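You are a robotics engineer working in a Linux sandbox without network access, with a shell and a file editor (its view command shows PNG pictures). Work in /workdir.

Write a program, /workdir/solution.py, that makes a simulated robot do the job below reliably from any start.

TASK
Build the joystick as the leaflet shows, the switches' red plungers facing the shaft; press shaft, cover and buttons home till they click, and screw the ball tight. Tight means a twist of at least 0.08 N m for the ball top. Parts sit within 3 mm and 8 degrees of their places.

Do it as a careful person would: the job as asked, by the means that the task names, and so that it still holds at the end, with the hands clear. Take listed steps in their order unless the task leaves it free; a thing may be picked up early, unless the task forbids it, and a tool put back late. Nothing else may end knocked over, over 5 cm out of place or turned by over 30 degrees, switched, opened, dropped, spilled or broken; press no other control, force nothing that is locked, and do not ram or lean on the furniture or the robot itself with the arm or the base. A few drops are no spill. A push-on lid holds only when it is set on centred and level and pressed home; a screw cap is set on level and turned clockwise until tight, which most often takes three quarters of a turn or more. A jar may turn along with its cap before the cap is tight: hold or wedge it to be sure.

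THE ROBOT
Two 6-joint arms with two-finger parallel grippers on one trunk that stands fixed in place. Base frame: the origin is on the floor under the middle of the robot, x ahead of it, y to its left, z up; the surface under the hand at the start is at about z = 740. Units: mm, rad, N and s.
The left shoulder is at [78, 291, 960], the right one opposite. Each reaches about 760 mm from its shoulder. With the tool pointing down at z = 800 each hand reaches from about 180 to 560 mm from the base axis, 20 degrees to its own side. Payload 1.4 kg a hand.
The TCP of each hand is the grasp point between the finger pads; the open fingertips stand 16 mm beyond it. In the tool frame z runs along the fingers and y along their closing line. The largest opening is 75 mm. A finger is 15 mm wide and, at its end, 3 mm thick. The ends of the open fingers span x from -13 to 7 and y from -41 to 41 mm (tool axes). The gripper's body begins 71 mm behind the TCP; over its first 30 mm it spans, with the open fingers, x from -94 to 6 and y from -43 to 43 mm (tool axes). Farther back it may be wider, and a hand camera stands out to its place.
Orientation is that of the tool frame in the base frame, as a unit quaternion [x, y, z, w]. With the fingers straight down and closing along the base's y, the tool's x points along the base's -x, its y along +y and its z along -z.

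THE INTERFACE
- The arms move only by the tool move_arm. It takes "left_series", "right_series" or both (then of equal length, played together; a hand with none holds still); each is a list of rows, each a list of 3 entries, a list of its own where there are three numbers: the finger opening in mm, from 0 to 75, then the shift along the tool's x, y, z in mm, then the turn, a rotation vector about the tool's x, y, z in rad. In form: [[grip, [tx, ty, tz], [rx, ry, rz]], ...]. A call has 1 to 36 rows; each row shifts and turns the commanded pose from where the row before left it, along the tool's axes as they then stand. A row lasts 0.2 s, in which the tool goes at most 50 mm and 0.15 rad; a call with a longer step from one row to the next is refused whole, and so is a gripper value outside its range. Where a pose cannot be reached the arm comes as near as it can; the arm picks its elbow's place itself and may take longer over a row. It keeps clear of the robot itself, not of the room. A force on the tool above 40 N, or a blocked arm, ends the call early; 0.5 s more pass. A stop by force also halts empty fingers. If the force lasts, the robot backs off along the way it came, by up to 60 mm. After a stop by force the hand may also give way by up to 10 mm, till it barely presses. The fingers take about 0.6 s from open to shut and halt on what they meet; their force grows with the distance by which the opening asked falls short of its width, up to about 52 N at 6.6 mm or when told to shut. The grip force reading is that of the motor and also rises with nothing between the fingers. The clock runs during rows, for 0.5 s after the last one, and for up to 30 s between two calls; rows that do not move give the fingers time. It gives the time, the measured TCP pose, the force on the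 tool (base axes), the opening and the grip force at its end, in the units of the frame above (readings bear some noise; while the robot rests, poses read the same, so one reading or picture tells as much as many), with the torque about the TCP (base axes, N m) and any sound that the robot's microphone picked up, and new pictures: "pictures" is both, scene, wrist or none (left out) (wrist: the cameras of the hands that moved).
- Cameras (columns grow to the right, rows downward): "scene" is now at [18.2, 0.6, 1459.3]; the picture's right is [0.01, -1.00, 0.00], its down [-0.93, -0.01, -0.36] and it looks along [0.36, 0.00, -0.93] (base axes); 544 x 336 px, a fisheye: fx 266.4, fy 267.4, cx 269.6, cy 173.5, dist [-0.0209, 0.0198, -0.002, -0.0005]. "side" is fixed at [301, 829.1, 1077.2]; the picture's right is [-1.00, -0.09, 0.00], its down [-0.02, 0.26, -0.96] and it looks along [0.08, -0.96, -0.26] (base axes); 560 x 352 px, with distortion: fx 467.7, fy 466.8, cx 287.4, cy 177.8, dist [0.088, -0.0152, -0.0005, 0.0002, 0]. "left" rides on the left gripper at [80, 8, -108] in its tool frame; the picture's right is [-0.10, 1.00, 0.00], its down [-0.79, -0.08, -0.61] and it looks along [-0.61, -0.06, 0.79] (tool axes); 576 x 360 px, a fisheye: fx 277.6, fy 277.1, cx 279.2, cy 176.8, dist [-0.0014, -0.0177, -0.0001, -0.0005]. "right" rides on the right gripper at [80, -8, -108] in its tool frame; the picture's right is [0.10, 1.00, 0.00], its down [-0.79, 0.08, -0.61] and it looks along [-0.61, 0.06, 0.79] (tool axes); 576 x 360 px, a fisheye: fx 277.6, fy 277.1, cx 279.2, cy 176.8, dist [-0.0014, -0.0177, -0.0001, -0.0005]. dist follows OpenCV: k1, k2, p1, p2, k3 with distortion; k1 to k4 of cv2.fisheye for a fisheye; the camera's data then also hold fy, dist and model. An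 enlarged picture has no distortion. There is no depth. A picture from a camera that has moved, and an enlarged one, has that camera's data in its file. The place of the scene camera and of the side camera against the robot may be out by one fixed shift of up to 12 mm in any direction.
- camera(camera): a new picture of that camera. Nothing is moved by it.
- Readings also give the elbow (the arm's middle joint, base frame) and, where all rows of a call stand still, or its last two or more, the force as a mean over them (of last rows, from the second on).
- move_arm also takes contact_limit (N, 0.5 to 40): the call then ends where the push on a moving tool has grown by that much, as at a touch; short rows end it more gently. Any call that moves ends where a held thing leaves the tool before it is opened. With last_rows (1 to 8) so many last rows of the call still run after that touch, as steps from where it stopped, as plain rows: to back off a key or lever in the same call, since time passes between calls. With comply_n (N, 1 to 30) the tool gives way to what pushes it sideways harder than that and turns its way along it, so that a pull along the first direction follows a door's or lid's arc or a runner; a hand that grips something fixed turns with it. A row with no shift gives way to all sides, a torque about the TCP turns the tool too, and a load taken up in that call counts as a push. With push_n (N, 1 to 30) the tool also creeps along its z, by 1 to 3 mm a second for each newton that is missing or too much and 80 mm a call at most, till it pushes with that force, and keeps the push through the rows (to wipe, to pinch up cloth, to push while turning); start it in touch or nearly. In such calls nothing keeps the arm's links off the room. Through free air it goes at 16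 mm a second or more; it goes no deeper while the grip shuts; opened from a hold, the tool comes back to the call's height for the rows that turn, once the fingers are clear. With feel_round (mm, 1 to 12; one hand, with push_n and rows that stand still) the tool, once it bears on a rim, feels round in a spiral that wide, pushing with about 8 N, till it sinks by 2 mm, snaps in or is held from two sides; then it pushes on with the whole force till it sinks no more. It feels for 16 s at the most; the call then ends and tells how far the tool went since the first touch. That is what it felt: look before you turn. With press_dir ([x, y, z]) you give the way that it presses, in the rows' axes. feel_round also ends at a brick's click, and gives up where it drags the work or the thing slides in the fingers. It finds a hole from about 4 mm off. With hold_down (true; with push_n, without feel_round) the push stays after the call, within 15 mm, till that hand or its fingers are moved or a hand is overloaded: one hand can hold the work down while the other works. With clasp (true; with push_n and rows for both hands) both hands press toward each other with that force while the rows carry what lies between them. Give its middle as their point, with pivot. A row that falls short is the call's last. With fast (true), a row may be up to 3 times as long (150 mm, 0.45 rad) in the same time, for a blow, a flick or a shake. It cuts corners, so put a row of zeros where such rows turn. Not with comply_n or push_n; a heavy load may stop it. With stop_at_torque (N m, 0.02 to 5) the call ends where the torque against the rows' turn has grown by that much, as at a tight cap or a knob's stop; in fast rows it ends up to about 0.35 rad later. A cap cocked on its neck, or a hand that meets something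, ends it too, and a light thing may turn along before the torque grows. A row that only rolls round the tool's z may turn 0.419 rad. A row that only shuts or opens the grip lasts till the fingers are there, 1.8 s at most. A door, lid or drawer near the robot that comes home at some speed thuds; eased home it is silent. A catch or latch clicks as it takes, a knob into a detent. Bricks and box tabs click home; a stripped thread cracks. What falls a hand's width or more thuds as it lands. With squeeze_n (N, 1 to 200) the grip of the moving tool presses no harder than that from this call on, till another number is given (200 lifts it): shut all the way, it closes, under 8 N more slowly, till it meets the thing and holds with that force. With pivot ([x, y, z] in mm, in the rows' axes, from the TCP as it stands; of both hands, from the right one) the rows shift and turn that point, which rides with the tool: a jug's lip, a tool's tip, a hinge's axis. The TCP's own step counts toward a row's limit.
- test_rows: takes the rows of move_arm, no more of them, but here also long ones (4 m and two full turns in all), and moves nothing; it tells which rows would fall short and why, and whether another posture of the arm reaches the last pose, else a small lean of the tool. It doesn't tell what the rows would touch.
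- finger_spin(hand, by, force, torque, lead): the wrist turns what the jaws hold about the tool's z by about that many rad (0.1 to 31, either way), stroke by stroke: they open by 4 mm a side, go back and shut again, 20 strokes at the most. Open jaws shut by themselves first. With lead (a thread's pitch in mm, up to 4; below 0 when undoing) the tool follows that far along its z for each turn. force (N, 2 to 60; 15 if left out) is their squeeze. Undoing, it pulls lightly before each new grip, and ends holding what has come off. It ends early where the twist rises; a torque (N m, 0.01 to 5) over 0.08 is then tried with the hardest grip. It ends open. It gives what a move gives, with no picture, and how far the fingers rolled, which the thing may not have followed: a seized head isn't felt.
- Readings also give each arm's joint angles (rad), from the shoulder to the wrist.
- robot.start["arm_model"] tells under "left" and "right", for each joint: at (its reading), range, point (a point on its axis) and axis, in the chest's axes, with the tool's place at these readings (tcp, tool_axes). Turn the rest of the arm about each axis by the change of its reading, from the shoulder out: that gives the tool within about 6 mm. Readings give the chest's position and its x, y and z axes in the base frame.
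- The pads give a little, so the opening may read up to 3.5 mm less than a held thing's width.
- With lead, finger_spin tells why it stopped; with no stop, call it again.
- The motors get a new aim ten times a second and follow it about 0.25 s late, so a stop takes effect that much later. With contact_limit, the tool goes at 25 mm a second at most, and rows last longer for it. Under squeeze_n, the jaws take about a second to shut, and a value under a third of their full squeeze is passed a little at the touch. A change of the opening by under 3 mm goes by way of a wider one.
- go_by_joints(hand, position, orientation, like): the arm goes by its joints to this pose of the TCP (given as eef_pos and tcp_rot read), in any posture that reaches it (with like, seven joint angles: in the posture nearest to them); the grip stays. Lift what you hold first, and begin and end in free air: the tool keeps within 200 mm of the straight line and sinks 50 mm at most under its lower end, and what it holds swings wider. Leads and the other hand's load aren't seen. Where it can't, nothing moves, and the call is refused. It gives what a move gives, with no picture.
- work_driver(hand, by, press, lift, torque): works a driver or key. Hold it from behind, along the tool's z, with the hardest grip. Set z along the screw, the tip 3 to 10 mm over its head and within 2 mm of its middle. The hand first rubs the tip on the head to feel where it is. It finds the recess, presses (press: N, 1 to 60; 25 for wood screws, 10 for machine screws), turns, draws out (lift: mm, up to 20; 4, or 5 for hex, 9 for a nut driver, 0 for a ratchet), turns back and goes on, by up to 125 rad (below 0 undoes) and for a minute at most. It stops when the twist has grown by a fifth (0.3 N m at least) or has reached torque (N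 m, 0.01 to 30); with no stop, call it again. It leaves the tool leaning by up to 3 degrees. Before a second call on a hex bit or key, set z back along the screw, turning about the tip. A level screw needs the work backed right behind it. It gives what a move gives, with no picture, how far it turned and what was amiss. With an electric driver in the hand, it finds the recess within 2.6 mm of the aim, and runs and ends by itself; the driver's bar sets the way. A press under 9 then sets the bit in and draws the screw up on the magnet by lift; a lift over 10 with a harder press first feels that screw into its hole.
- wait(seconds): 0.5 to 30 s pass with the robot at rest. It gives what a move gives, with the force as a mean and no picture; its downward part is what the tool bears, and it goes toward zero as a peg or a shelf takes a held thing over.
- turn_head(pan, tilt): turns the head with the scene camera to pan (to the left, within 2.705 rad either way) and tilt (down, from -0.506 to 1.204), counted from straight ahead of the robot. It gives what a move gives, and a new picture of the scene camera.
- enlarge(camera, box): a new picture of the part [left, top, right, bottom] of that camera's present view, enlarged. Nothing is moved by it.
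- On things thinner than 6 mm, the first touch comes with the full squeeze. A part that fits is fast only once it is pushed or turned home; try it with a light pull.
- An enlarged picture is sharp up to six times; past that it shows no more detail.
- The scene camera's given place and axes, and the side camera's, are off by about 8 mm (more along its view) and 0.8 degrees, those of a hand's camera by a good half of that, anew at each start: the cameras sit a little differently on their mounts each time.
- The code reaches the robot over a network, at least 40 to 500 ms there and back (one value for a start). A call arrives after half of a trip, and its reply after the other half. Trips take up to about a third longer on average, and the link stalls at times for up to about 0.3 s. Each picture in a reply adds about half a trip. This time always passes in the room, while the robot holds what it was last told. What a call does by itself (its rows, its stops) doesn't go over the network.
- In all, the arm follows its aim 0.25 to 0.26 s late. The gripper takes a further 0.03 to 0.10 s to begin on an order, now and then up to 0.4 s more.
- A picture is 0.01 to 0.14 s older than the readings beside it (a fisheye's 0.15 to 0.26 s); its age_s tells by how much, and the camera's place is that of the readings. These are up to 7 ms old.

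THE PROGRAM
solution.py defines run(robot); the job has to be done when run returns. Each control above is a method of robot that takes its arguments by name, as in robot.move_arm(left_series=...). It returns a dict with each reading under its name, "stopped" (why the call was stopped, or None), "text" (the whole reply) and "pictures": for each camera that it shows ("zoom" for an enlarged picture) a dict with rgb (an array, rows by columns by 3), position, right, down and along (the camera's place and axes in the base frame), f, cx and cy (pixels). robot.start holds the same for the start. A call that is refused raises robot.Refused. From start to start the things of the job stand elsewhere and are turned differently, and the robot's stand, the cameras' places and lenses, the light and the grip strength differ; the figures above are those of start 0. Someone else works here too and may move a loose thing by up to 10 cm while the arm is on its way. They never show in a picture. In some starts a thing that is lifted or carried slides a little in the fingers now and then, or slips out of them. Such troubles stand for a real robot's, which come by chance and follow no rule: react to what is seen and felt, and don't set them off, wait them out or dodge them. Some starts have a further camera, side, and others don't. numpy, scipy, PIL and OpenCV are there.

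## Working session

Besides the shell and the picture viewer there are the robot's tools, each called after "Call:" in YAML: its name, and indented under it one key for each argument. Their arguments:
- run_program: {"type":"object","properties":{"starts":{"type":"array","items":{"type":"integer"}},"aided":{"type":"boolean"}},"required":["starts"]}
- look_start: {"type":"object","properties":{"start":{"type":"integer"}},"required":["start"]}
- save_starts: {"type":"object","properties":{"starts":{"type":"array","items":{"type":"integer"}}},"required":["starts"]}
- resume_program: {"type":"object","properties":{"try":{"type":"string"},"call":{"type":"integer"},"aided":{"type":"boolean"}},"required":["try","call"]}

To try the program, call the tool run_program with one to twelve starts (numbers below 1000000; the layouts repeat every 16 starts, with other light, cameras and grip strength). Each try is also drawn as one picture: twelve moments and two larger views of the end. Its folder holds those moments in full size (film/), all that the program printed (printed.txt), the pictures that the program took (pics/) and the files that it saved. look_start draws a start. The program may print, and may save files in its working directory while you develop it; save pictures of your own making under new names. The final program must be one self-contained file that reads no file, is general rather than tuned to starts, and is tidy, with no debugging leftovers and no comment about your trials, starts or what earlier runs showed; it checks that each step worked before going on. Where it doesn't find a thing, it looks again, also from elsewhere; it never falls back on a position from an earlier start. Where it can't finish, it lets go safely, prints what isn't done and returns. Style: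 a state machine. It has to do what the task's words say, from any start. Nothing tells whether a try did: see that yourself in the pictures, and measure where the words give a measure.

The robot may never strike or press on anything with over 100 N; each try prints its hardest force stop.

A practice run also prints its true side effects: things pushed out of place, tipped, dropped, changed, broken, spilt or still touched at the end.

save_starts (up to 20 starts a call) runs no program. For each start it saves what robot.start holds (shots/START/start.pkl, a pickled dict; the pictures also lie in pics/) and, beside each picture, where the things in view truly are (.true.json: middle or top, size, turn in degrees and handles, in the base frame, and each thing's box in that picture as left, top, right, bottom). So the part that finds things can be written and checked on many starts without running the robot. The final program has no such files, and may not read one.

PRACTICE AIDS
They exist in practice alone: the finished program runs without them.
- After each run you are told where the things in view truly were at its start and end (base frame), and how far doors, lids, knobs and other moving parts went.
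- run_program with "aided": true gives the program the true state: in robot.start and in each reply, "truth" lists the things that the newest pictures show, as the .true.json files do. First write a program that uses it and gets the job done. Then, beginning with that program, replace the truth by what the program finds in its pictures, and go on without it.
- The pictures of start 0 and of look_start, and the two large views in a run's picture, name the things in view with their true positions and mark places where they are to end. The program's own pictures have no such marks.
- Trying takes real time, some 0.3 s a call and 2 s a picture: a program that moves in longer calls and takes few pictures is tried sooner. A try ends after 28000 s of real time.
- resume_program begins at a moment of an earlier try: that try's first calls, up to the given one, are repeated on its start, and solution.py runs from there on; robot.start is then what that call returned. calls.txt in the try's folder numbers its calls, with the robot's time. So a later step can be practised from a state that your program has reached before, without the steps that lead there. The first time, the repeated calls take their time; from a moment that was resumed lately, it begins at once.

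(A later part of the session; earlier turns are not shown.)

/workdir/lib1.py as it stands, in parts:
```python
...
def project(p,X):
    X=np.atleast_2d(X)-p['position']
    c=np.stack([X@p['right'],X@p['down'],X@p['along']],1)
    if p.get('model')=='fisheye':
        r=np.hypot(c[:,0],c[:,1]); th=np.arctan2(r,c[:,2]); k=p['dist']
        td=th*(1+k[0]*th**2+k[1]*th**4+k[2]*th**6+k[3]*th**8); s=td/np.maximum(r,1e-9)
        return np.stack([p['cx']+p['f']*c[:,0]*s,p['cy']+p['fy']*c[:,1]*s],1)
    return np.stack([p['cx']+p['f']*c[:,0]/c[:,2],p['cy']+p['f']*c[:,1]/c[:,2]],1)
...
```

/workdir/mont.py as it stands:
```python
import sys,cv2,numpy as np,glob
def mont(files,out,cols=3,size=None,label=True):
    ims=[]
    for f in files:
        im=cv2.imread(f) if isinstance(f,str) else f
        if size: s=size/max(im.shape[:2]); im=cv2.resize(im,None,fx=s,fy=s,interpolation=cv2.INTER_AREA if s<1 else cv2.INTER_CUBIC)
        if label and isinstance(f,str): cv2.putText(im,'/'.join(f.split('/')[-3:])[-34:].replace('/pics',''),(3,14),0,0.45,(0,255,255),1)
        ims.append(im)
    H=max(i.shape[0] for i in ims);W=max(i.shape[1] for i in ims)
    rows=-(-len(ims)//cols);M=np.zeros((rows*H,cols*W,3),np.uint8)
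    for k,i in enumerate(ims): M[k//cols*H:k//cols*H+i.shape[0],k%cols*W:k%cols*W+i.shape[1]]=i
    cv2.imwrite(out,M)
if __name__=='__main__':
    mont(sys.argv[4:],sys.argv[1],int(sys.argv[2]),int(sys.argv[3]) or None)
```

View /workdir/pics/m.png

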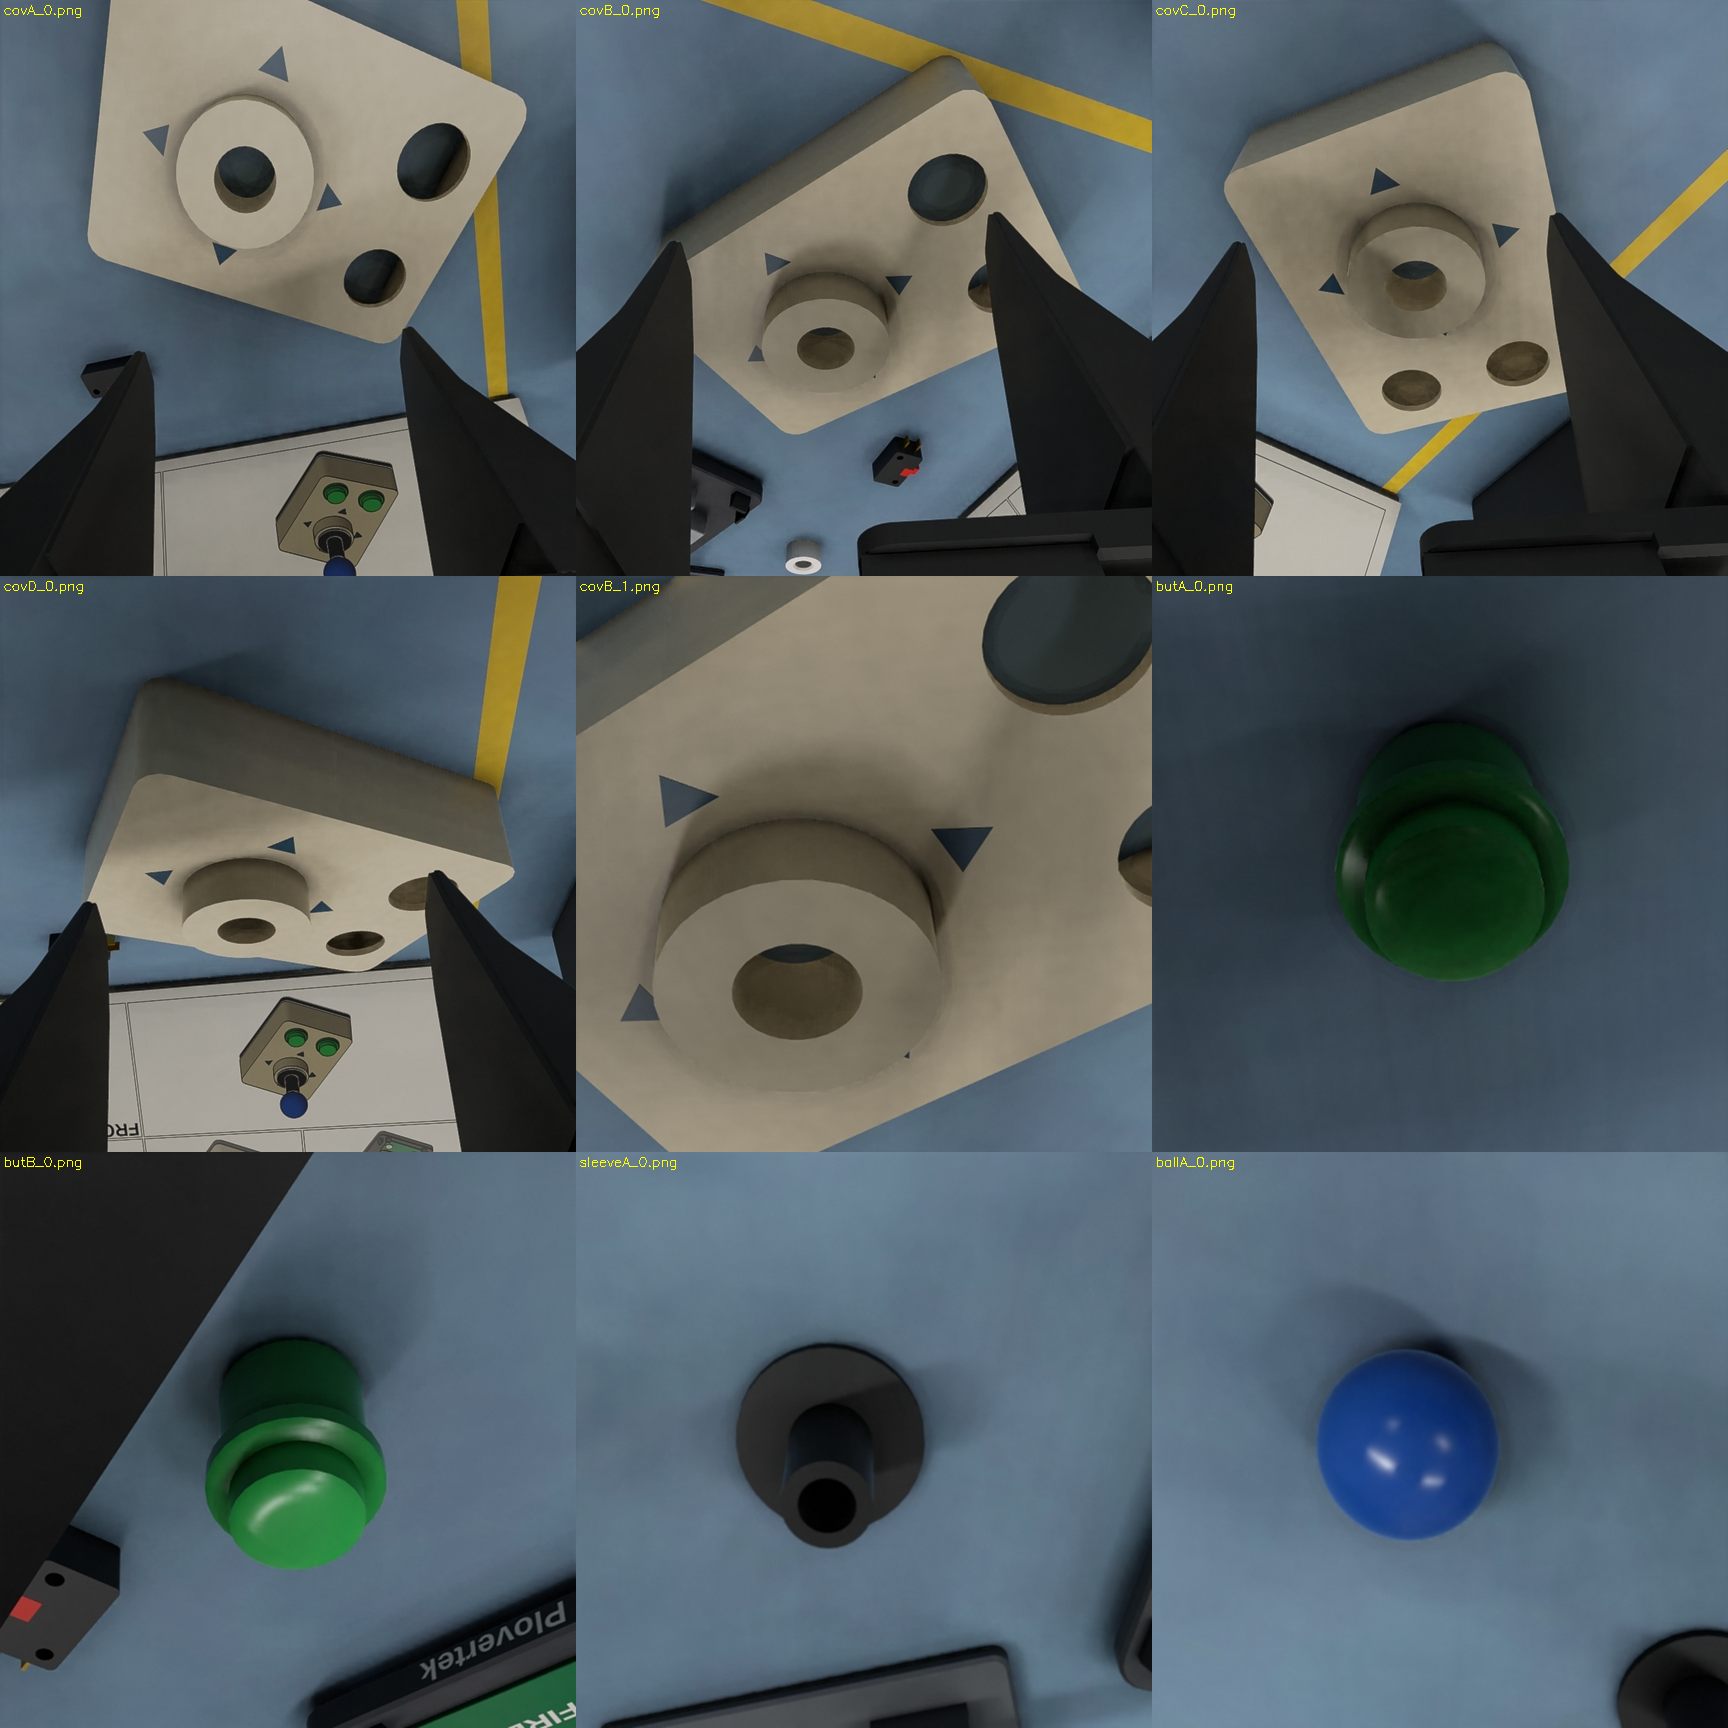

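```bash
mkdir -p /workdir/src && cd /workdir && cat > src/a_geom.py <<'E'
import math
from dataclasses import dataclass, field

import cv2
import numpy as np
from scipy.spatial import ConvexHull
from scipy.spatial.transform import Rotation

# ----------------------------------------------------------------------------
# Poses: 4 x 4 matrices, lengths in mm, angles in rad
# ----------------------------------------------------------------------------

UP = np.array([0.0, 0.0, 1.0])


def rot(vector):
    return cv2.Rodrigues(np.asarray(vector, float))[0]


def rotvec(matrix):
    return Rotation.from_matrix(matrix).as_rotvec()


def pose(position=(0, 0, 0), matrix=None, yaw=0.0):
    out = np.eye(4)
    out[:3, :3] = rot(UP * yaw) if matrix is None else matrix
    out[:3, 3] = position
    return out


def inverse(p):
    return pose(-p[:3, :3].T @ p[:3, 3], p[:3, :3].T)


def apply(p, points):
    return np.asarray(points, float) @ p[:3, :3].T + p[:3, 3]


def shifted(p, by):
    return pose(p[:3, 3] + by, p[:3, :3])


def nudged(p, step):
    """The pose shifted by step[:3] and turned about its own origin by step[3:]."""
    return pose(p[:3, 3] + step[:3], rot(step[3:]) @ p[:3, :3])


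def difference(a, b):
    """The step that nudges pose b into pose a."""
    return np.r_[a[:3, 3] - b[:3, 3], rotvec(a[:3, :3] @ b[:3, :3].T)]


def heading(p):
    return math.atan2(p[1, 0] - p[0, 1], p[0, 0] + p[1, 1])


def lean(p):
    return math.acos(np.clip(p[2, 2], -1, 1))


def wrap(angle, period=2 * math.pi):
    return (angle + period / 2) % period - period / 2


def swing(a, b):
    """The least rotation that turns direction a into direction b."""
    axis = np.cross(a, b)
    size = np.linalg.norm(axis)
    return rot(axis * math.atan2(size, np.dot(a, b)) / max(size, 1e-12))


def norm(v):
    return float(np.linalg.norm(v))


# ----------------------------------------------------------------------------
# Shapes: the edges that a camera sees of a thing, and the solids that hide them
# ----------------------------------------------------------------------------


def circle(radius, centre=(0, 0), count=24):
    a = np.arange(count) * 2 * math.pi / count
    return np.c_[np.cos(a), np.sin(a)] * radius + centre


def rectangle(width, depth, centre=(0, 0), corner=0.0):
    points = []
    for k, (sx, sy) in enumerate([(1, 1), (-1, 1), (-1, -1), (1, -1)]):
        for a in np.linspace(0, math.pi / 2, 5 if corner else 1) + k * math.pi / 2:
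            points.append([sx * (width / 2 - corner) + corner * math.cos(a),
                           sy * (depth / 2 - corner) + corner * math.sin(a)])
    return np.array(points) + centre


def at_height(outline, z):
    return np.c_[outline, np.full(len(outline), float(z))]


def hull(points):
    """The planes (outward normal, offset) round these points."""
    return np.unique(ConvexHull(points).equations.round(5), axis=0)


def hidden(points, eye, solids, skin=0.25):
    """Which points have one of the convex solids between them and the eye."""
    out = np.zeros(len(points), bool)
    rays = eye - points
    for planes in solids:
        depth = points @ planes[:, :3].T + planes[:, 3] + skin
        rate = rays @ planes[:, :3].T
        rate[np.abs(rate) < 1e-9] = 1e-9
        cross = -depth / rate
        enter = np.where(rate < 0, cross, 0).max(1)
        leave = np.where(rate > 0, cross, 1).min(1)
        out |= np.maximum(enter, 0) < np.minimum(leave, 1)
    return out


class Shape:
    def __init__(self, spacing):
        self.spacing = spacing
        self.points = np.zeros((0, 3))
        self.tangents = np.zeros((0, 3))
        self.cones = []
        self.balls = []
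        self.solids = []

    def line(self, a, b):
        a, b = np.array(a, float), np.array(b, float)
        count = max(1, round(norm(b - a) / self.spacing))
        along = (np.arange(count)[:, None] + 0.5) / count
        self.points = np.r_[self.points, a + along * (b - a)]
        self.tangents = np.r_[self.tangents, np.tile((b - a) / norm(b - a), (count, 1))]

    def loop(self, outline, z):
        corners = at_height(outline, z)
        for a, b in zip(corners, np.roll(corners, -1, 0)):
            self.line(a, b)

    def ring(self, radius, z, centre=(0, 0)):
        unit = circle(1, count=max(10, round(2 * math.pi * radius / self.spacing)))
        self.points = np.r_[self.points, at_height(unit * radius + centre, z)]
        self.tangents = np.r_[self.tangents, at_height(unit[:, ::-1] * [-1, 1], 0)]

    def solid(self, outline, bottom, top):
        self.solids.append(hull(np.r_[at_height(outline, bottom), at_height(outline, top)]))

    def block(self, width, depth, bottom, top, centre=(0, 0), corner=0.0, foot=True):
        outline = rectangle(width, depth, centre, corner)
        self.solid(outline, bottom, top)
        self.loop(outline, top)
        if foot:
            self.loop(outline, bottom)
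        for x, y in rectangle(width - 2 * corner, depth - 2 * corner, centre):
            self.cones.append((x, y, corner, bottom, corner, top))

    def cone(self, low, high, centre=(0, 0), rims=(True, True)):
        """A piece of a turned part from (radius, z) low to (radius, z) high."""
        self.cones.append((*centre, *low, *high))
        self.solids.append(hull(np.concatenate(
            [at_height(circle(r, centre, 20), z) for r, z in (low, high)])))
        for (r, z), drawn in zip((low, high), rims):
            if drawn:
                self.ring(r, z, centre)

    def add(self, other, place, edges=True):
        back = inverse(place)
        self.solids += [planes @ back for planes in other.solids]
        if edges:
            self.points = np.r_[self.points, apply(place, other.points)]
            self.tangents = np.r_[self.tangents, other.tangents @ place[:3, :3].T]
            for x, y, r0, z0, r1, z1 in other.cones:
                x, y, z = apply(place, [x, y, 0])
                self.cones.append((x, y, r0, z0 + z, r1, z1 + z))
        return self

    def edges(self, eye):
        """Points and directions of all edges and outlines for an eye there."""
        points, tangents = [self.points], [self.tangents]
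        for x, y, r0, z0, r1, z1 in self.cones:
            reach = math.hypot(eye[0] - x, eye[1] - y)
            ratio = (r0 + (r1 - r0) * (eye[2] - z0) / (z1 - z0)) / max(reach, 1e-6)
            if abs(ratio) >= 1:
                continue
            count = max(1, round((z1 - z0) / self.spacing))
            along = (np.arange(count)[:, None] + 0.5) / count
            for side in (1, -1) if r0 + r1 else (1,):
                a = math.atan2(eye[1] - y, eye[0] - x) + side * math.acos(ratio)
                low = np.array([x + r0 * math.cos(a), y + r0 * math.sin(a), z0])
                run = np.array([x + r1 * math.cos(a), y + r1 * math.sin(a), z1]) - low
                points.append(low + along * run)
                tangents.append(np.tile(run / norm(run), (count, 1)))
        for centre, radius in self.balls:
            away = norm(eye - centre)
            frame = swing(UP, (eye - centre) / away)
            unit = circle(1, count=round(2 * math.pi * radius / self.spacing))
            rim = radius * math.sqrt(max(1 - (radius / away) ** 2, 0))
            points.append(centre + at_height(unit * rim, radius ** 2 / away) @ frame.T)
            tangents.append(at_height(unit[:, ::-1] * [-1, 1], 0) @ frame.T)
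        return np.concatenate(points), np.concatenate(tangents)
E
cat > dev0.py <<'E'
exec(open('/workdir/src/a_geom.py').read())
import pickle
np.set_printoptions(precision=2,suppress=True,linewidth=170)
class V:
    def __init__(s,pic):
        s.rgb=pic['rgb'];s.f=pic['f'];s.c=np.array([pic['cx'],pic['cy']])
        M=np.c_[pic['right'],pic['down'],pic['along']];u,_,vt=np.linalg.svd(M)
        s.cam=pose(pic['position'],u@vt)
        s.img=cv2.GaussianBlur(np.log(s.rgb.astype(np.float32)+25),(0,0),0.8)
    def px(s,X): return X[:,:2]/X[:,2:]*s.f+s.c
def samples(v,sh,T,occ=()):
    eye=inverse(T)[:3,3];P,D=sh.edges(eye)
    X=apply(T,P);u=v.px(X);d=v.px(X+D@T[:3,:3].T*0.1)-u;l=np.linalg.norm(d,axis=1);d/=l[:,None]+1e-9
    H,W=v.rgb.shape[:2]
    ok=~hidden(P,eye,sh.solids)&(u[:,0]>3)&(u[:,0]<W-4)&(u[:,1]>3)&(u[:,1]<H-4)
    if len(occ): ok&=~hidden(X,np.zeros(3),occ)
    return u,np.c_[-d[:,1],d[:,0]],ok
def search(v,u,n,rng):
    o=np.arange(-int(rng)-2,int(rng)+3,dtype=float);t=np.c_[n[:,1],-n[:,0]]
    prof=0
    for k in(-1.5,0,1.5):
        g=(u[:,None]+o[None,:,None]*n[:,None]+k*t[:,None]).astype(np.float32)
        prof=prof+cv2.remap(v.img,g[...,0],g[...,1],cv2.INTER_LINEAR,borderMode=cv2.BORDER_REPLICATE)/3
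    G=np.linalg.norm(prof[:,2:]-prof[:,:-2],axis=2);o=o[1:-1]
    a,b,c=G[:,:-2],G[:,1:-1],G[:,2:];o=o[1:-1]
    sc=np.where((b>=a)&(b>c),np.sqrt(np.minimum(b,0.5))*np.exp(-0.5*(o/(rng*0.6))**2),0)
    k=sc.argmax(1);i=np.arange(len(k));a,b,c=a[i,k],b[i,k],c[i,k]
    return o[k]+np.clip(0.5*(a-c)/(a-2*b+c-1e-9),-.5,.5),np.where(sc[i,k]>0,b,0)
def bundle(make,par,free,views,Ts,rngs=(12,8,5,4,3,2,2),occ=None,psig=2.0,tie=None):
    Ts=list(Ts);par=dict(par);p0=dict(par)
    for rng in rngs:
        sh=make(par);shs=[make({**par,k:par[k]+1e-3}) for k in free]
        n=len(free)+6*len(views);A=np.zeros((n,n));B=np.zeros(n);st=[]
        for i,(v,T) in enumerate(zip(views,Ts)):
            u,nn,ok=samples(v,sh,T,occ[i] if occ else ());off,s=search(v,u,nn,rng)
            def U(s_,T_): 
                P,_=s_.edges(inverse(T)[:3,3]); 
                return v.px(apply(T_,P)) if len(P)==len(u) else u
            J=np.zeros((len(u),n))
            for j,s_ in enumerate(shs): J[:,j]=((U(s_,T)-u)*nn).sum(1)/1e-3
            for j in range(6):
                d=np.zeros(6);d[j]=1e-4;J[:,len(free)+6*i+j]=((U(sh,nudged(T,d))-u)*nn).sum(1)/1e-4
            w=ok*np.clip((s-0.03)/0.1,0,1)/(1+(off/(rng*0.3))**2)**2
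            A+=J.T@(J*w[:,None]);B+=J.T@(w*off);st.append((int(ok.sum()),round(float((ok&(abs(off)<1)&(s>.04)).sum()/max(1,ok.sum())),2)))
        for j,k in enumerate(free): A[j,j]+=1/psig**2;B[j]+=(p0[k]-par[k])/psig**2
        for i in range(len(views)):
            j=len(free)+6*i;A[j:j+6,j:j+6]+=np.diag([.01]*3+[100]*3)*rng
        d=np.linalg.solve(A,B)
        for j,k in enumerate(free): par[k]+=d[j]
        Ts=[nudged(T,d[len(free)+6*i:][:6]) for i,T in enumerate(Ts)]
    sd=np.sqrt(np.diag(np.linalg.inv(A)))*0.5
    if free: print({k:(round(float(par[k]),2),round(float(sd[j]),2)) for j,k in enumerate(free)},st)
    return par,Ts,st
def overlay(v,sh,T,occ=(),gain=1.0):
    u,n,ok=samples(v,sh,T,occ);im=np.clip(255*(v.rgb[...,::-1]/255.)**(1/gain),0,255).astype(np.uint8).copy()
    for x,y in u[ok]: cv2.circle(im,(int(x*16),int(y*16)),12,(0,255,255),-1,cv2.LINE_AA,4)
    return im
from mont import mont
E
cat > cal1.py <<'E'
from dev0 import *
from scipy.optimize import least_squares
S=pickle.load(open('runs/005_start0/S.pkl','rb'))
# hand-picked: pedestal top corners / pcb / pads / socket
pts={'baseA_0':{'pad1':(381,63),'pad2':(432,212),'pc1':(324,62),'pc2':(400,251),'pc3':(480,213),'s1':(248,196),'s2':(282,265),'s3':(226,293),'s4':(188,237),'a1':(135,171),'a2':(170,218),'b1':(308,262),'b2':(346,238),'c1':(177,325)},
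'baseB_0':{'pad1':(420,183),'pad2':(461,298),'pc1':(369,181),'pc2':(431,330),'pc3':(505,301),'pc4':(456,134),'s1':(299,289),'s2':(328,341),'s3':(275,363),'s4':(242,317),'a1':(198,270),'b1':(347,341),'b2':(386,323),'c1':(229,391)},
'baseE_0':{'pad1':(457,175),'pad2':(501,286),'pc1':(390,171),'pc2':(462,314),'pc3':(555,289),'pc4':(507,125),'s1':(307,296),'s2':(343,339),'s3':(280,357),'s4':(234,319),'a1':(180,269),'b1':(366,339),'b2':(406,323)}}
names=sorted({k for p in pts.values() for k in p});vs={k:V(S[k][0]) for k in pts}
B=pose([356,22,740],yaw=np.radians(-113))
def res(x):
    r=[]
    for i,(k,p) in enumerate(pts.items()):
        T=inverse(nudged(vs[k].cam,x[6*i:6*i+6]))@B
        for n,uv in p.items():
            j=18+3*names.index(n);r+=list(vs[k].px(apply(T,x[None,j:j+3]))[0]-uv)
        r+=list(x[6*i:6*i+3]/5)+list(x[6*i+3:6*i+6]/.05)
    return r
o=least_squares(res,np.r_[np.zeros(18),np.tile([0,0,15.],len(names))])
print(o.cost,o.x[:18].reshape(3,6)*[1,1,1,57,57,57]);print(dict(zip(names,o.x[18:].reshape(-1,3).round(1).tolist())))
E
python3 cal1.py
```

```text
33.384702797344445 [[-0.24  1.92 -2.24  0.22 -1.19 -0.5 ]
 [-3.22  2.48  0.04 -0.11 -1.14 -0.69]
 [ 3.47 -4.4   2.2   1.69  2.19 -0.97]]
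{'a1': [34.9, 40.7, 19.3], 'a2': [-2280.5, 7043.7, -17803.3], 'b1': [-16.0, 4.5, 25.3], 'b2': [-14.6, -11.0, 26.0], 'c1': [-14.0, 60.0, 26.0], 'pad1': [22.9, -41.1, 16.0], 'pad2': [-23.8, -40.0, 16.6], 'pc1': [31.1, -26.3, 14.0], 'pc2': [-31.7, -25.0, 16.0], 'pc3': [-31.4, -54.3, 18.6], 'pc4': [31.1, -56.1, 16.8], 's1': [12.4, 10.5, 25.8], 's2': [-13.2, 12.2, 24.1], 's3': [-13.2, 36.7, 22.4], 's4': [10.6, 37.7, 21.5]}
```

```bash
cd /workdir && cat >> dev0.py <<'E'
def coarse(v,sh,T,shift,turn,occ=(),tries=8):
    # image-shift search for each yaw; returns best refined pose
    k=2;g=cv2.GaussianBlur(v.img,(0,0),2.0)[::k,::k]
    gx=cv2.Sobel(g,cv2.CV_32F,1,0)/4;gy=cv2.Sobel(g,cv2.CV_32F,0,1)/4
    maps=[np.minimum(np.linalg.norm(gx*np.cos(a)+gy*np.sin(a),axis=2),0.2)**.5 for a in np.arange(12)*np.pi/12]
    m=int(shift*v.f/T[2,3]/k);maps=[np.pad(x,m+1) for x in maps];out=[]
    for yaw in np.arange(-turn,turn+1e-6,0.03):
      for sc in(0.96,1,1.04):
        T1=T@pose(yaw=yaw);T1[:3,3]*=sc;u,n,ok=samples(v,sh,T1,occ);u=u[ok][::2];n=n[ok][::2];acc=0
        for (x,y),b in zip((u/k).round().astype(int),(np.arctan2(n[:,1],n[:,0])/np.pi*12).round().astype(int)%12):
            acc=acc+maps[b][y+1:y+2*m+2,x+1:x+2*m+2]
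        y,x=np.unravel_index(acc.argmax(),acc.shape);c=apply(T1,sh.points.mean(0));d=np.array([(x-m)*k/v.f*c[2],(y-m)*k/v.f*c[2],0])
        out.append((acc.max()/len(u),shifted(T1,d)))
    out.sort(key=lambda a:-a[0]);res=[]
    for s,T1 in out[:tries]:
        _,(T2,),st=bundle(lambda p:sh,{},[],[v],[T1],occ=[occ]);res.append((st[0][1],T2))
    return max(res,key=lambda a:a[0])
E
cat > cal2.py <<'E'
from dev0 import *
S=pickle.load(open('runs/005_start0/S.pkl','rb'))
def base(p):
    s=Shape(2.0)
    s.block(96,132,0,p['plate'],corner=8)
    s.loop(rectangle(p['pw'],p['pd'],(0,p['py'])),p['pz'])
    for x in(-1,1): s.ring(p['padr'],p['padz'],(x*p['padx'],p['pady']))
    s.block(p['so'],p['so'],p['plate'],p['sz'],(0,p['cy']),foot=False)
    if p.get('fine'):
        s.loop(rectangle(p['si'],p['si'],(0,p['cy'])),p['sz']); s.loop(rectangle(p['si2'],p['si2'],(0,p['cy'])),p['sz']-1.5) if 0 else None
    q=Shape(2.0);q.block(p['ew'],p['ed'],p['plate'],p['ez'],(p['ex'],-p['er']))
    if p.get('fine'):
      q.spacing=1.0
      for k in(1,-1):
        c=(p['ex']+k*p['hx'],-p['hr']-k*p['hy'])
        q.cone((p['hrad'],p['ez']),(p['hrad'],p['hz']),c,(False,False));q.cone((p['hrad'],p['hz']),(0.5,p['hz2']),c,(False,True))
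    for k in range(4): s.add(q,pose([0,p['cy'],0],yaw=k*np.pi/2))
    return s
par=dict(plate=10,pw=62,pd=28,py=-42,pz=11,padr=6.5,padz=11.5,padx=23,pady=-42,so=24,sz=22,cy=22,si=13,si2=10,ew=28,ed=16,ez=24,ex=0,er=22.5,hx=11,hy=5,hr=22.5,hrad=1.3,hz=31,hz2=33)
B=pose([356,22,740],yaw=np.radians(-113))
if __name__=='__main__':
    names=['baseA_0','baseB_0','baseC_0','baseD_0','baseE_0']
    vs=[V(S[k][0]) for k in names];Ts=[]
    for v in vs:
        s,T=coarse(v,base(par),inverse(v.cam)@B,25,0.09,tries=4);print(s);Ts.append(T)
    free='plate pw pd py pz padr padz padx pady so sz cy ew ed ez ex er'.split()
    for i in range(2): par,Ts,_=bundle(base,par,free,vs,Ts)
    pickle.dump((par,names,Ts),open('cal2.pkl','wb'))
    mont([overlay(v,base(par),T,gain=1.5) for v,T in zip(vs,Ts)],'pics/m.png',3,500)
    for v,T in zip(vs,Ts): print(difference(B@inverse(T),v.cam)*[1,1,1,57.3,57.3,57.3])
E
time python3 cal2.py
```

```text
0.37
0.37
0.4
0.39
0.31
{'plate': (7.55, 0.05), 'pw': (60.79, 0.05), 'pd': (28.39, 0.03), 'py': (-42.63, 0.03), 'pz': (9.87, 0.07), 'padr': (5.97, 0.02), 'padz': (10.78, 0.08), 'padx': (22.29, 0.03), 'pady': (-42.67, 0.03), 'so': (23.94, 0.06), 'sz': (20.08, 0.12), 'cy': (21.05, 0.04), 'ew': (28.1, 0.04), 'ed': (16.29, 0.03), 'ez': (21.29, 0.07), 'ex': (0.01, 0.02), 'er': (22.53, 0.02)} [(702, 0.37), (784, 0.46), (826, 0.46), (775, 0.53), (772, 0.53)]
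{'plate': (7.56, 0.05), 'pw': (59.81, 0.05), 'pd': (28.3, 0.03), 'py': (-43.47, 0.02), 'pz': (10.42, 0.06), 'padr': (5.92, 0.02), 'padz': (11.08, 0.07), 'padx': (22.11, 0.03), 'pady': (-43.41, 0.03), 'so': (23.82, 0.05), 'sz': (20.45, 0.1), 'cy': (20.34, 0.03), 'ew': (28.12, 0.04), 'ed': (16.35, 0.03), 'ez': (21.26, 0.06), 'ex': (0.04, 0.02), 'er': (22.59, 0.02)} [(704, 0.37), (786, 0.54), (826, 0.51), (776, 0.48), (777, 0.59)]
[ 3.86 10.78 -8.02 -2.63  1.01  0.5 ]
[ -0.03   6.1  -12.61  -0.26  -0.03   0.86]
[ -5.23   0.14 -14.43   0.52  -0.28   0.4 ]
[ -3.32  -4.83 -12.28   2.4   -2.39   1.25]
[ 1.68  6.51 -8.41 -0.92 -0.23  0.64]
real	0m18.200s
user	0m21.984s
sys	0m1.124s
```

View /workdir/pics/m.png

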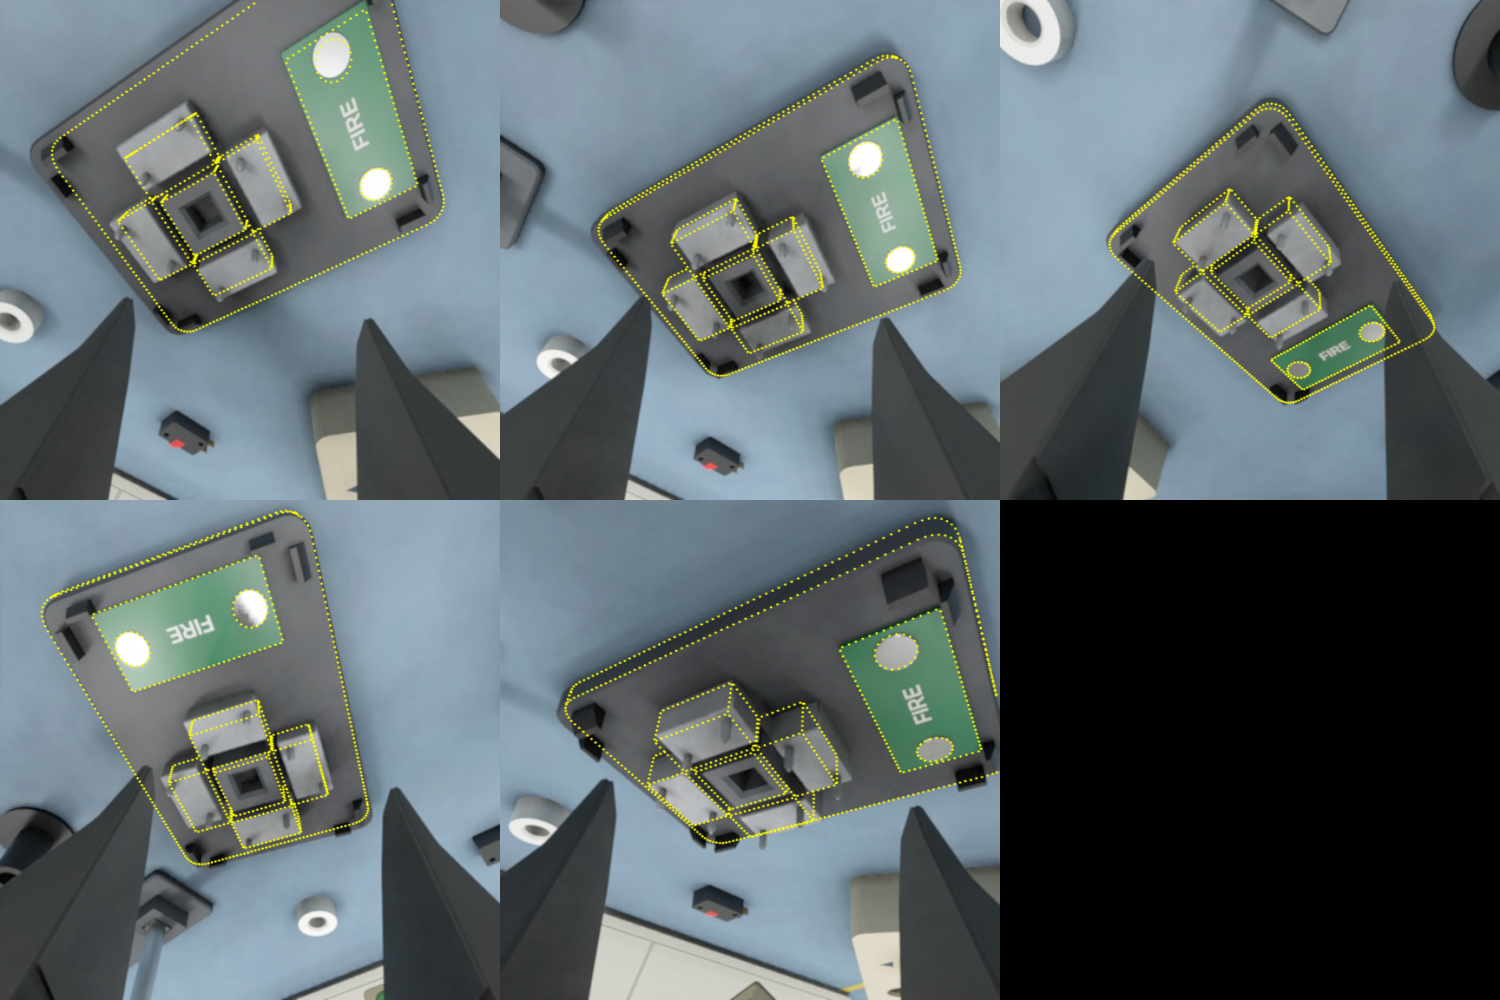

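```bash
cd /workdir && sed -i 's/^par=dict(plate=10.*/par=dict(plate=8,pw=60,pd=28,py=-42,pz=10,padr=6,padz=10.8,padx=22,pady=-42,so=23,sz=23,cy=22,si=13,si2=10,ew=28,ed=16,ez=23,ex=0,er=24,hx=11,hy=5,hr=24,hrad=1.3,hz=31,hz2=33)/' cal2.py && sed -i 's/for i in range(2): par/for i in range(4): par/' cal2.py && time python3 cal2.py | tail -7
```

```text
{'plate': (7.68, 0.05), 'pw': (60.59, 0.05), 'pd': (28.55, 0.03), 'py': (-43.35, 0.02), 'pz': (10.23, 0.07), 'padr': (6.02, 0.02), 'padz': (11.23, 0.07), 'padx': (22.15, 0.03), 'pady': (-43.32, 0.03), 'so': (22.76, 0.04), 'sz': (21.9, 0.06), 'cy': (18.42, 0.03), 'ew': (27.89, 0.03), 'ed': (16.13, 0.02), 'ez': (21.57, 0.06), 'ex': (0.07, 0.02), 'er': (24.96, 0.01)} [(765, 0.35), (824, 0.66), (850, 0.66), (806, 0.53), (779, 0.68)]
{'plate': (7.45, 0.04), 'pw': (59.69, 0.04), 'pd': (28.26, 0.03), 'py': (-43.57, 0.02), 'pz': (10.22, 0.06), 'padr': (5.95, 0.02), 'padz': (11.04, 0.06), 'padx': (21.93, 0.03), 'pady': (-43.64, 0.03), 'so': (22.86, 0.03), 'sz': (21.25, 0.06), 'cy': (17.54, 0.03), 'ew': (27.94, 0.03), 'ed': (16.1, 0.02), 'ez': (20.88, 0.06), 'ex': (0.03, 0.02), 'er': (24.99, 0.01)} [(763, 0.41), (824, 0.63), (851, 0.64), (808, 0.66), (781, 0.72)]
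[-19.51   0.14 -15.22   1.88  -7.28   0.89]
[  1.6    6.14 -12.81  -0.25   0.43   1.13]
[ -3.53   2.62 -15.6    0.24   0.2    0.74]
[  0.78  -2.13 -14.66   1.41  -0.94   0.78]
[ 1.67  6.32 -9.71 -0.65 -0.32  0.65]
real	0m28.791s
user	0m37.606s
sys	0m1.035s
```

View /workdir/pics/m.png

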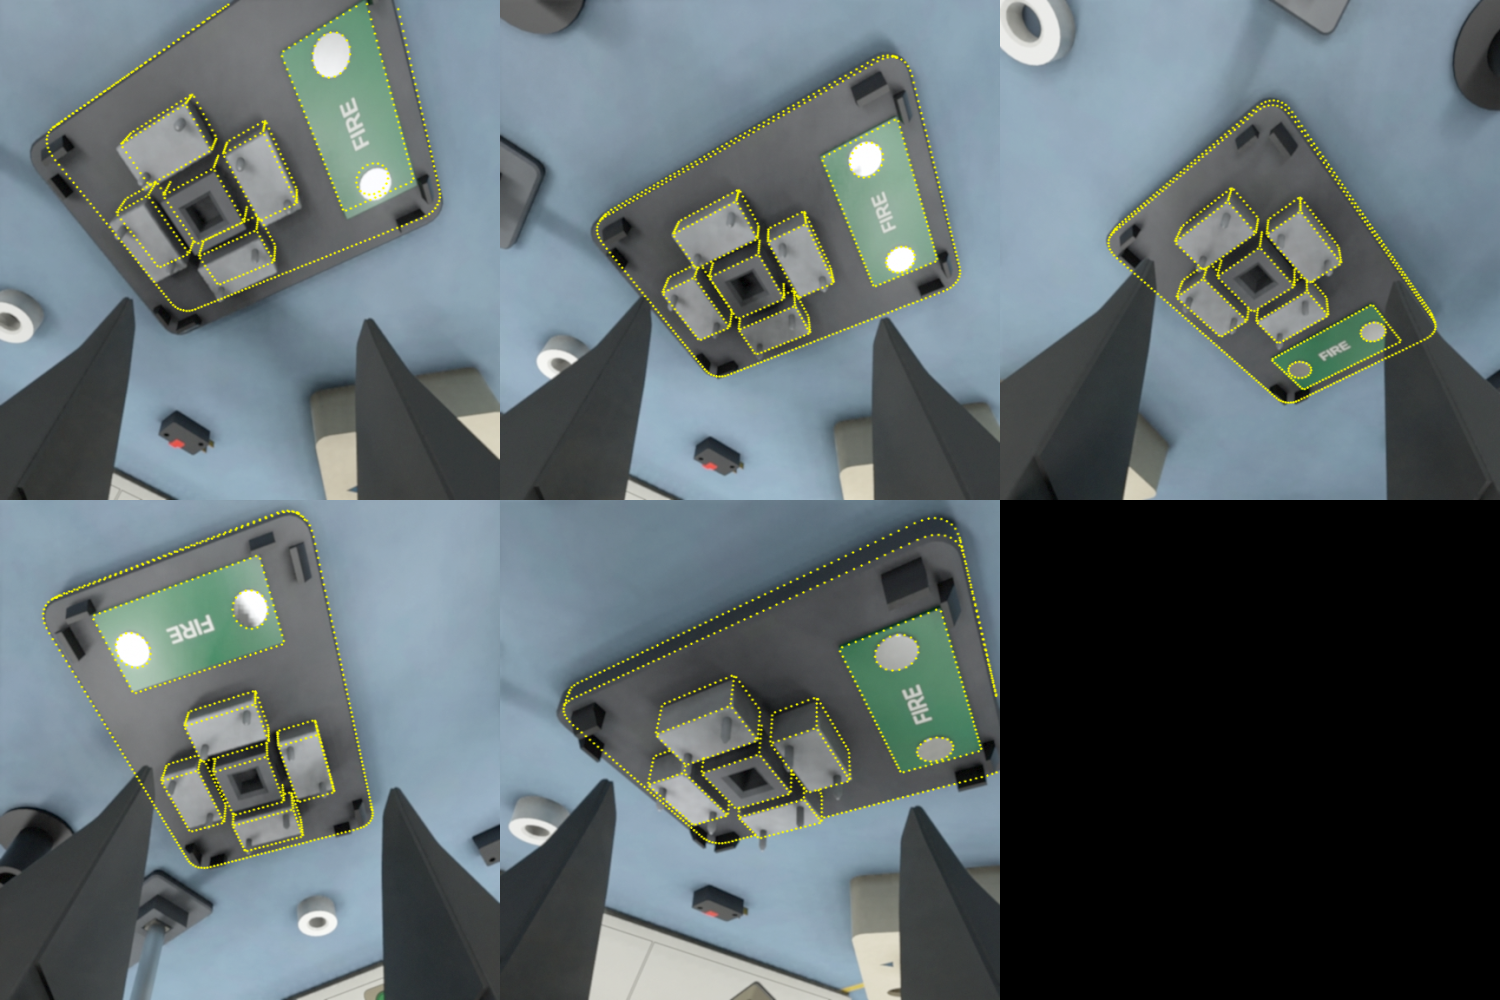

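```bash
cd /workdir && python3 - <<'E'
s=open('dev0.py').read()
s=s.replace("n=len(free)+6*len(views);A=","tie=tie or list(range(len(views)));n=len(free)+6*len(Ts);A=").replace("for i,(v,T) in enumerate(zip(views,Ts)):\n            u,nn,ok=samples(v,sh,T,occ[i] if occ else ())","for vi,(v,i) in enumerate(zip(views,tie)):\n            T=Ts[i];u,nn,ok=samples(v,sh,T,occ[vi] if occ else ())").replace("for i in range(len(views)):","for i in range(len(Ts)):")
open('dev0.py','w').write(s)
E
cat > cal3.py <<'E'
from cal2 import *
par,names,Ts=pickle.load(open('cal2.pkl','rb'))
par.update(cy=18,er=25,py=-44,pady=-44,padx=22,pw=60,pd=28,hr=25,hz=28,hz2=30,hx=10,hy=4.5)
vs=[V(S[k][0]) for k in names]
Ts[0]=coarse(vs[0],base(par),inverse(shifted(vs[0].cam,[0,4,-13]))@B,15,0.06,tries=6)[1]
vs+= [V(S[k[:-1]+'1'][0]) for k in names];tie=list(range(5))*2
free='plate pw pd py pz padr padz padx pady so sz cy ew ed ez ex er'.split()
for i in range(2): par,Ts,_=bundle(base,par,free,vs,Ts,tie=tie)
# triangulate pin tips and feet of the picked pedestal
def tri(obs):
    A=np.zeros((3,3));b=np.zeros(3)
    for k,uv in obs.items():
        i='ABCDE'.index(k);v=vs[5+i];C=inverse(Ts[i]);d=C[:3,:3]@np.r_[(np.array(uv)-v.c)/v.f,1];d/=norm(d);M=np.eye(3)-np.outer(d,d);A+=M;b+=M@C[:3,3]
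    return np.linalg.solve(A,b)
print(tri({'A':(108,175),'B':(204,135),'E':(213,223)}),tri({'A':(18,313),'B':(96,260),'E':(107,312)}),tri({'A':(258,274),'B':(364,228),'E':(376,295)}),tri({'A':(376,380),'B':(490,330),'E':(502,368)}))
pickle.dump((par,names,Ts),open('cal3.pkl','wb'))
for v,T in zip(vs,Ts): print(difference(B@inverse(T),v.cam)*[1,1,1,57.3,57.3,57.3])
mont([overlay(vs[i],base(par),Ts[tie[i]],gain=1.7) for i in (0,4,9)],'pics/m.png',3)
E
python3 cal3.py
```

```text
{'plate': (7.37, 0.04), 'pw': (59.72, 0.03), 'pd': (27.67, 0.02), 'py': (-43.92, 0.01), 'pz': (9.87, 0.05), 'padr': (5.82, 0.01), 'padz': (10.74, 0.06), 'padx': (22.02, 0.02), 'pady': (-43.92, 0.02), 'so': (22.61, 0.01), 'sz': (20.9, 0.04), 'cy': (17.1, 0.02), 'ew': (27.95, 0.01), 'ed': (16.09, 0.01), 'ez': (20.41, 0.04), 'ex': (0.02, 0.01), 'er': (24.95, 0.01)} [(736, 0.68), (823, 0.57), (850, 0.68), (809, 0.69), (779, 0.68), (436, 0.42), (456, 0.48), (468, 0.55), (467, 0.45), (414, 0.48)]
{'plate': (7.32, 0.05), 'pw': (59.84, 0.03), 'pd': (27.76, 0.02), 'py': (-43.91, 0.01), 'pz': (9.74, 0.05), 'padr': (5.82, 0.01), 'padz': (10.6, 0.06), 'padx': (22.04, 0.02), 'pady': (-43.94, 0.02), 'so': (22.67, 0.01), 'sz': (20.27, 0.04), 'cy': (16.28, 0.02), 'ew': (27.96, 0.01), 'ed': (16.05, 0.01), 'ez': (19.81, 0.04), 'ex': (-0.01, 0.01), 'er': (25.0, 0.01)} [(719, 0.81), (809, 0.8), (837, 0.65), (794, 0.82), (769, 0.8), (427, 0.56), (439, 0.65), (453, 0.69), (450, 0.56), (403, 0.65)]
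[28.75  6.09 29.14] [20.68 26.57 28.72] [ 9.84 -4.9  29.25] [-10.43 -12.76  28.99]
[  0.54   3.93 -18.72   0.71  -0.02   0.57]
[ -0.89   4.56 -17.62   0.9   -0.36   0.81]
[ -5.96   1.77 -17.12   0.71  -0.26   0.61]
[  0.96  -0.91 -15.44   0.98  -0.85   0.81]
[  2.15   5.33 -13.84   0.39  -0.44   0.74]
```

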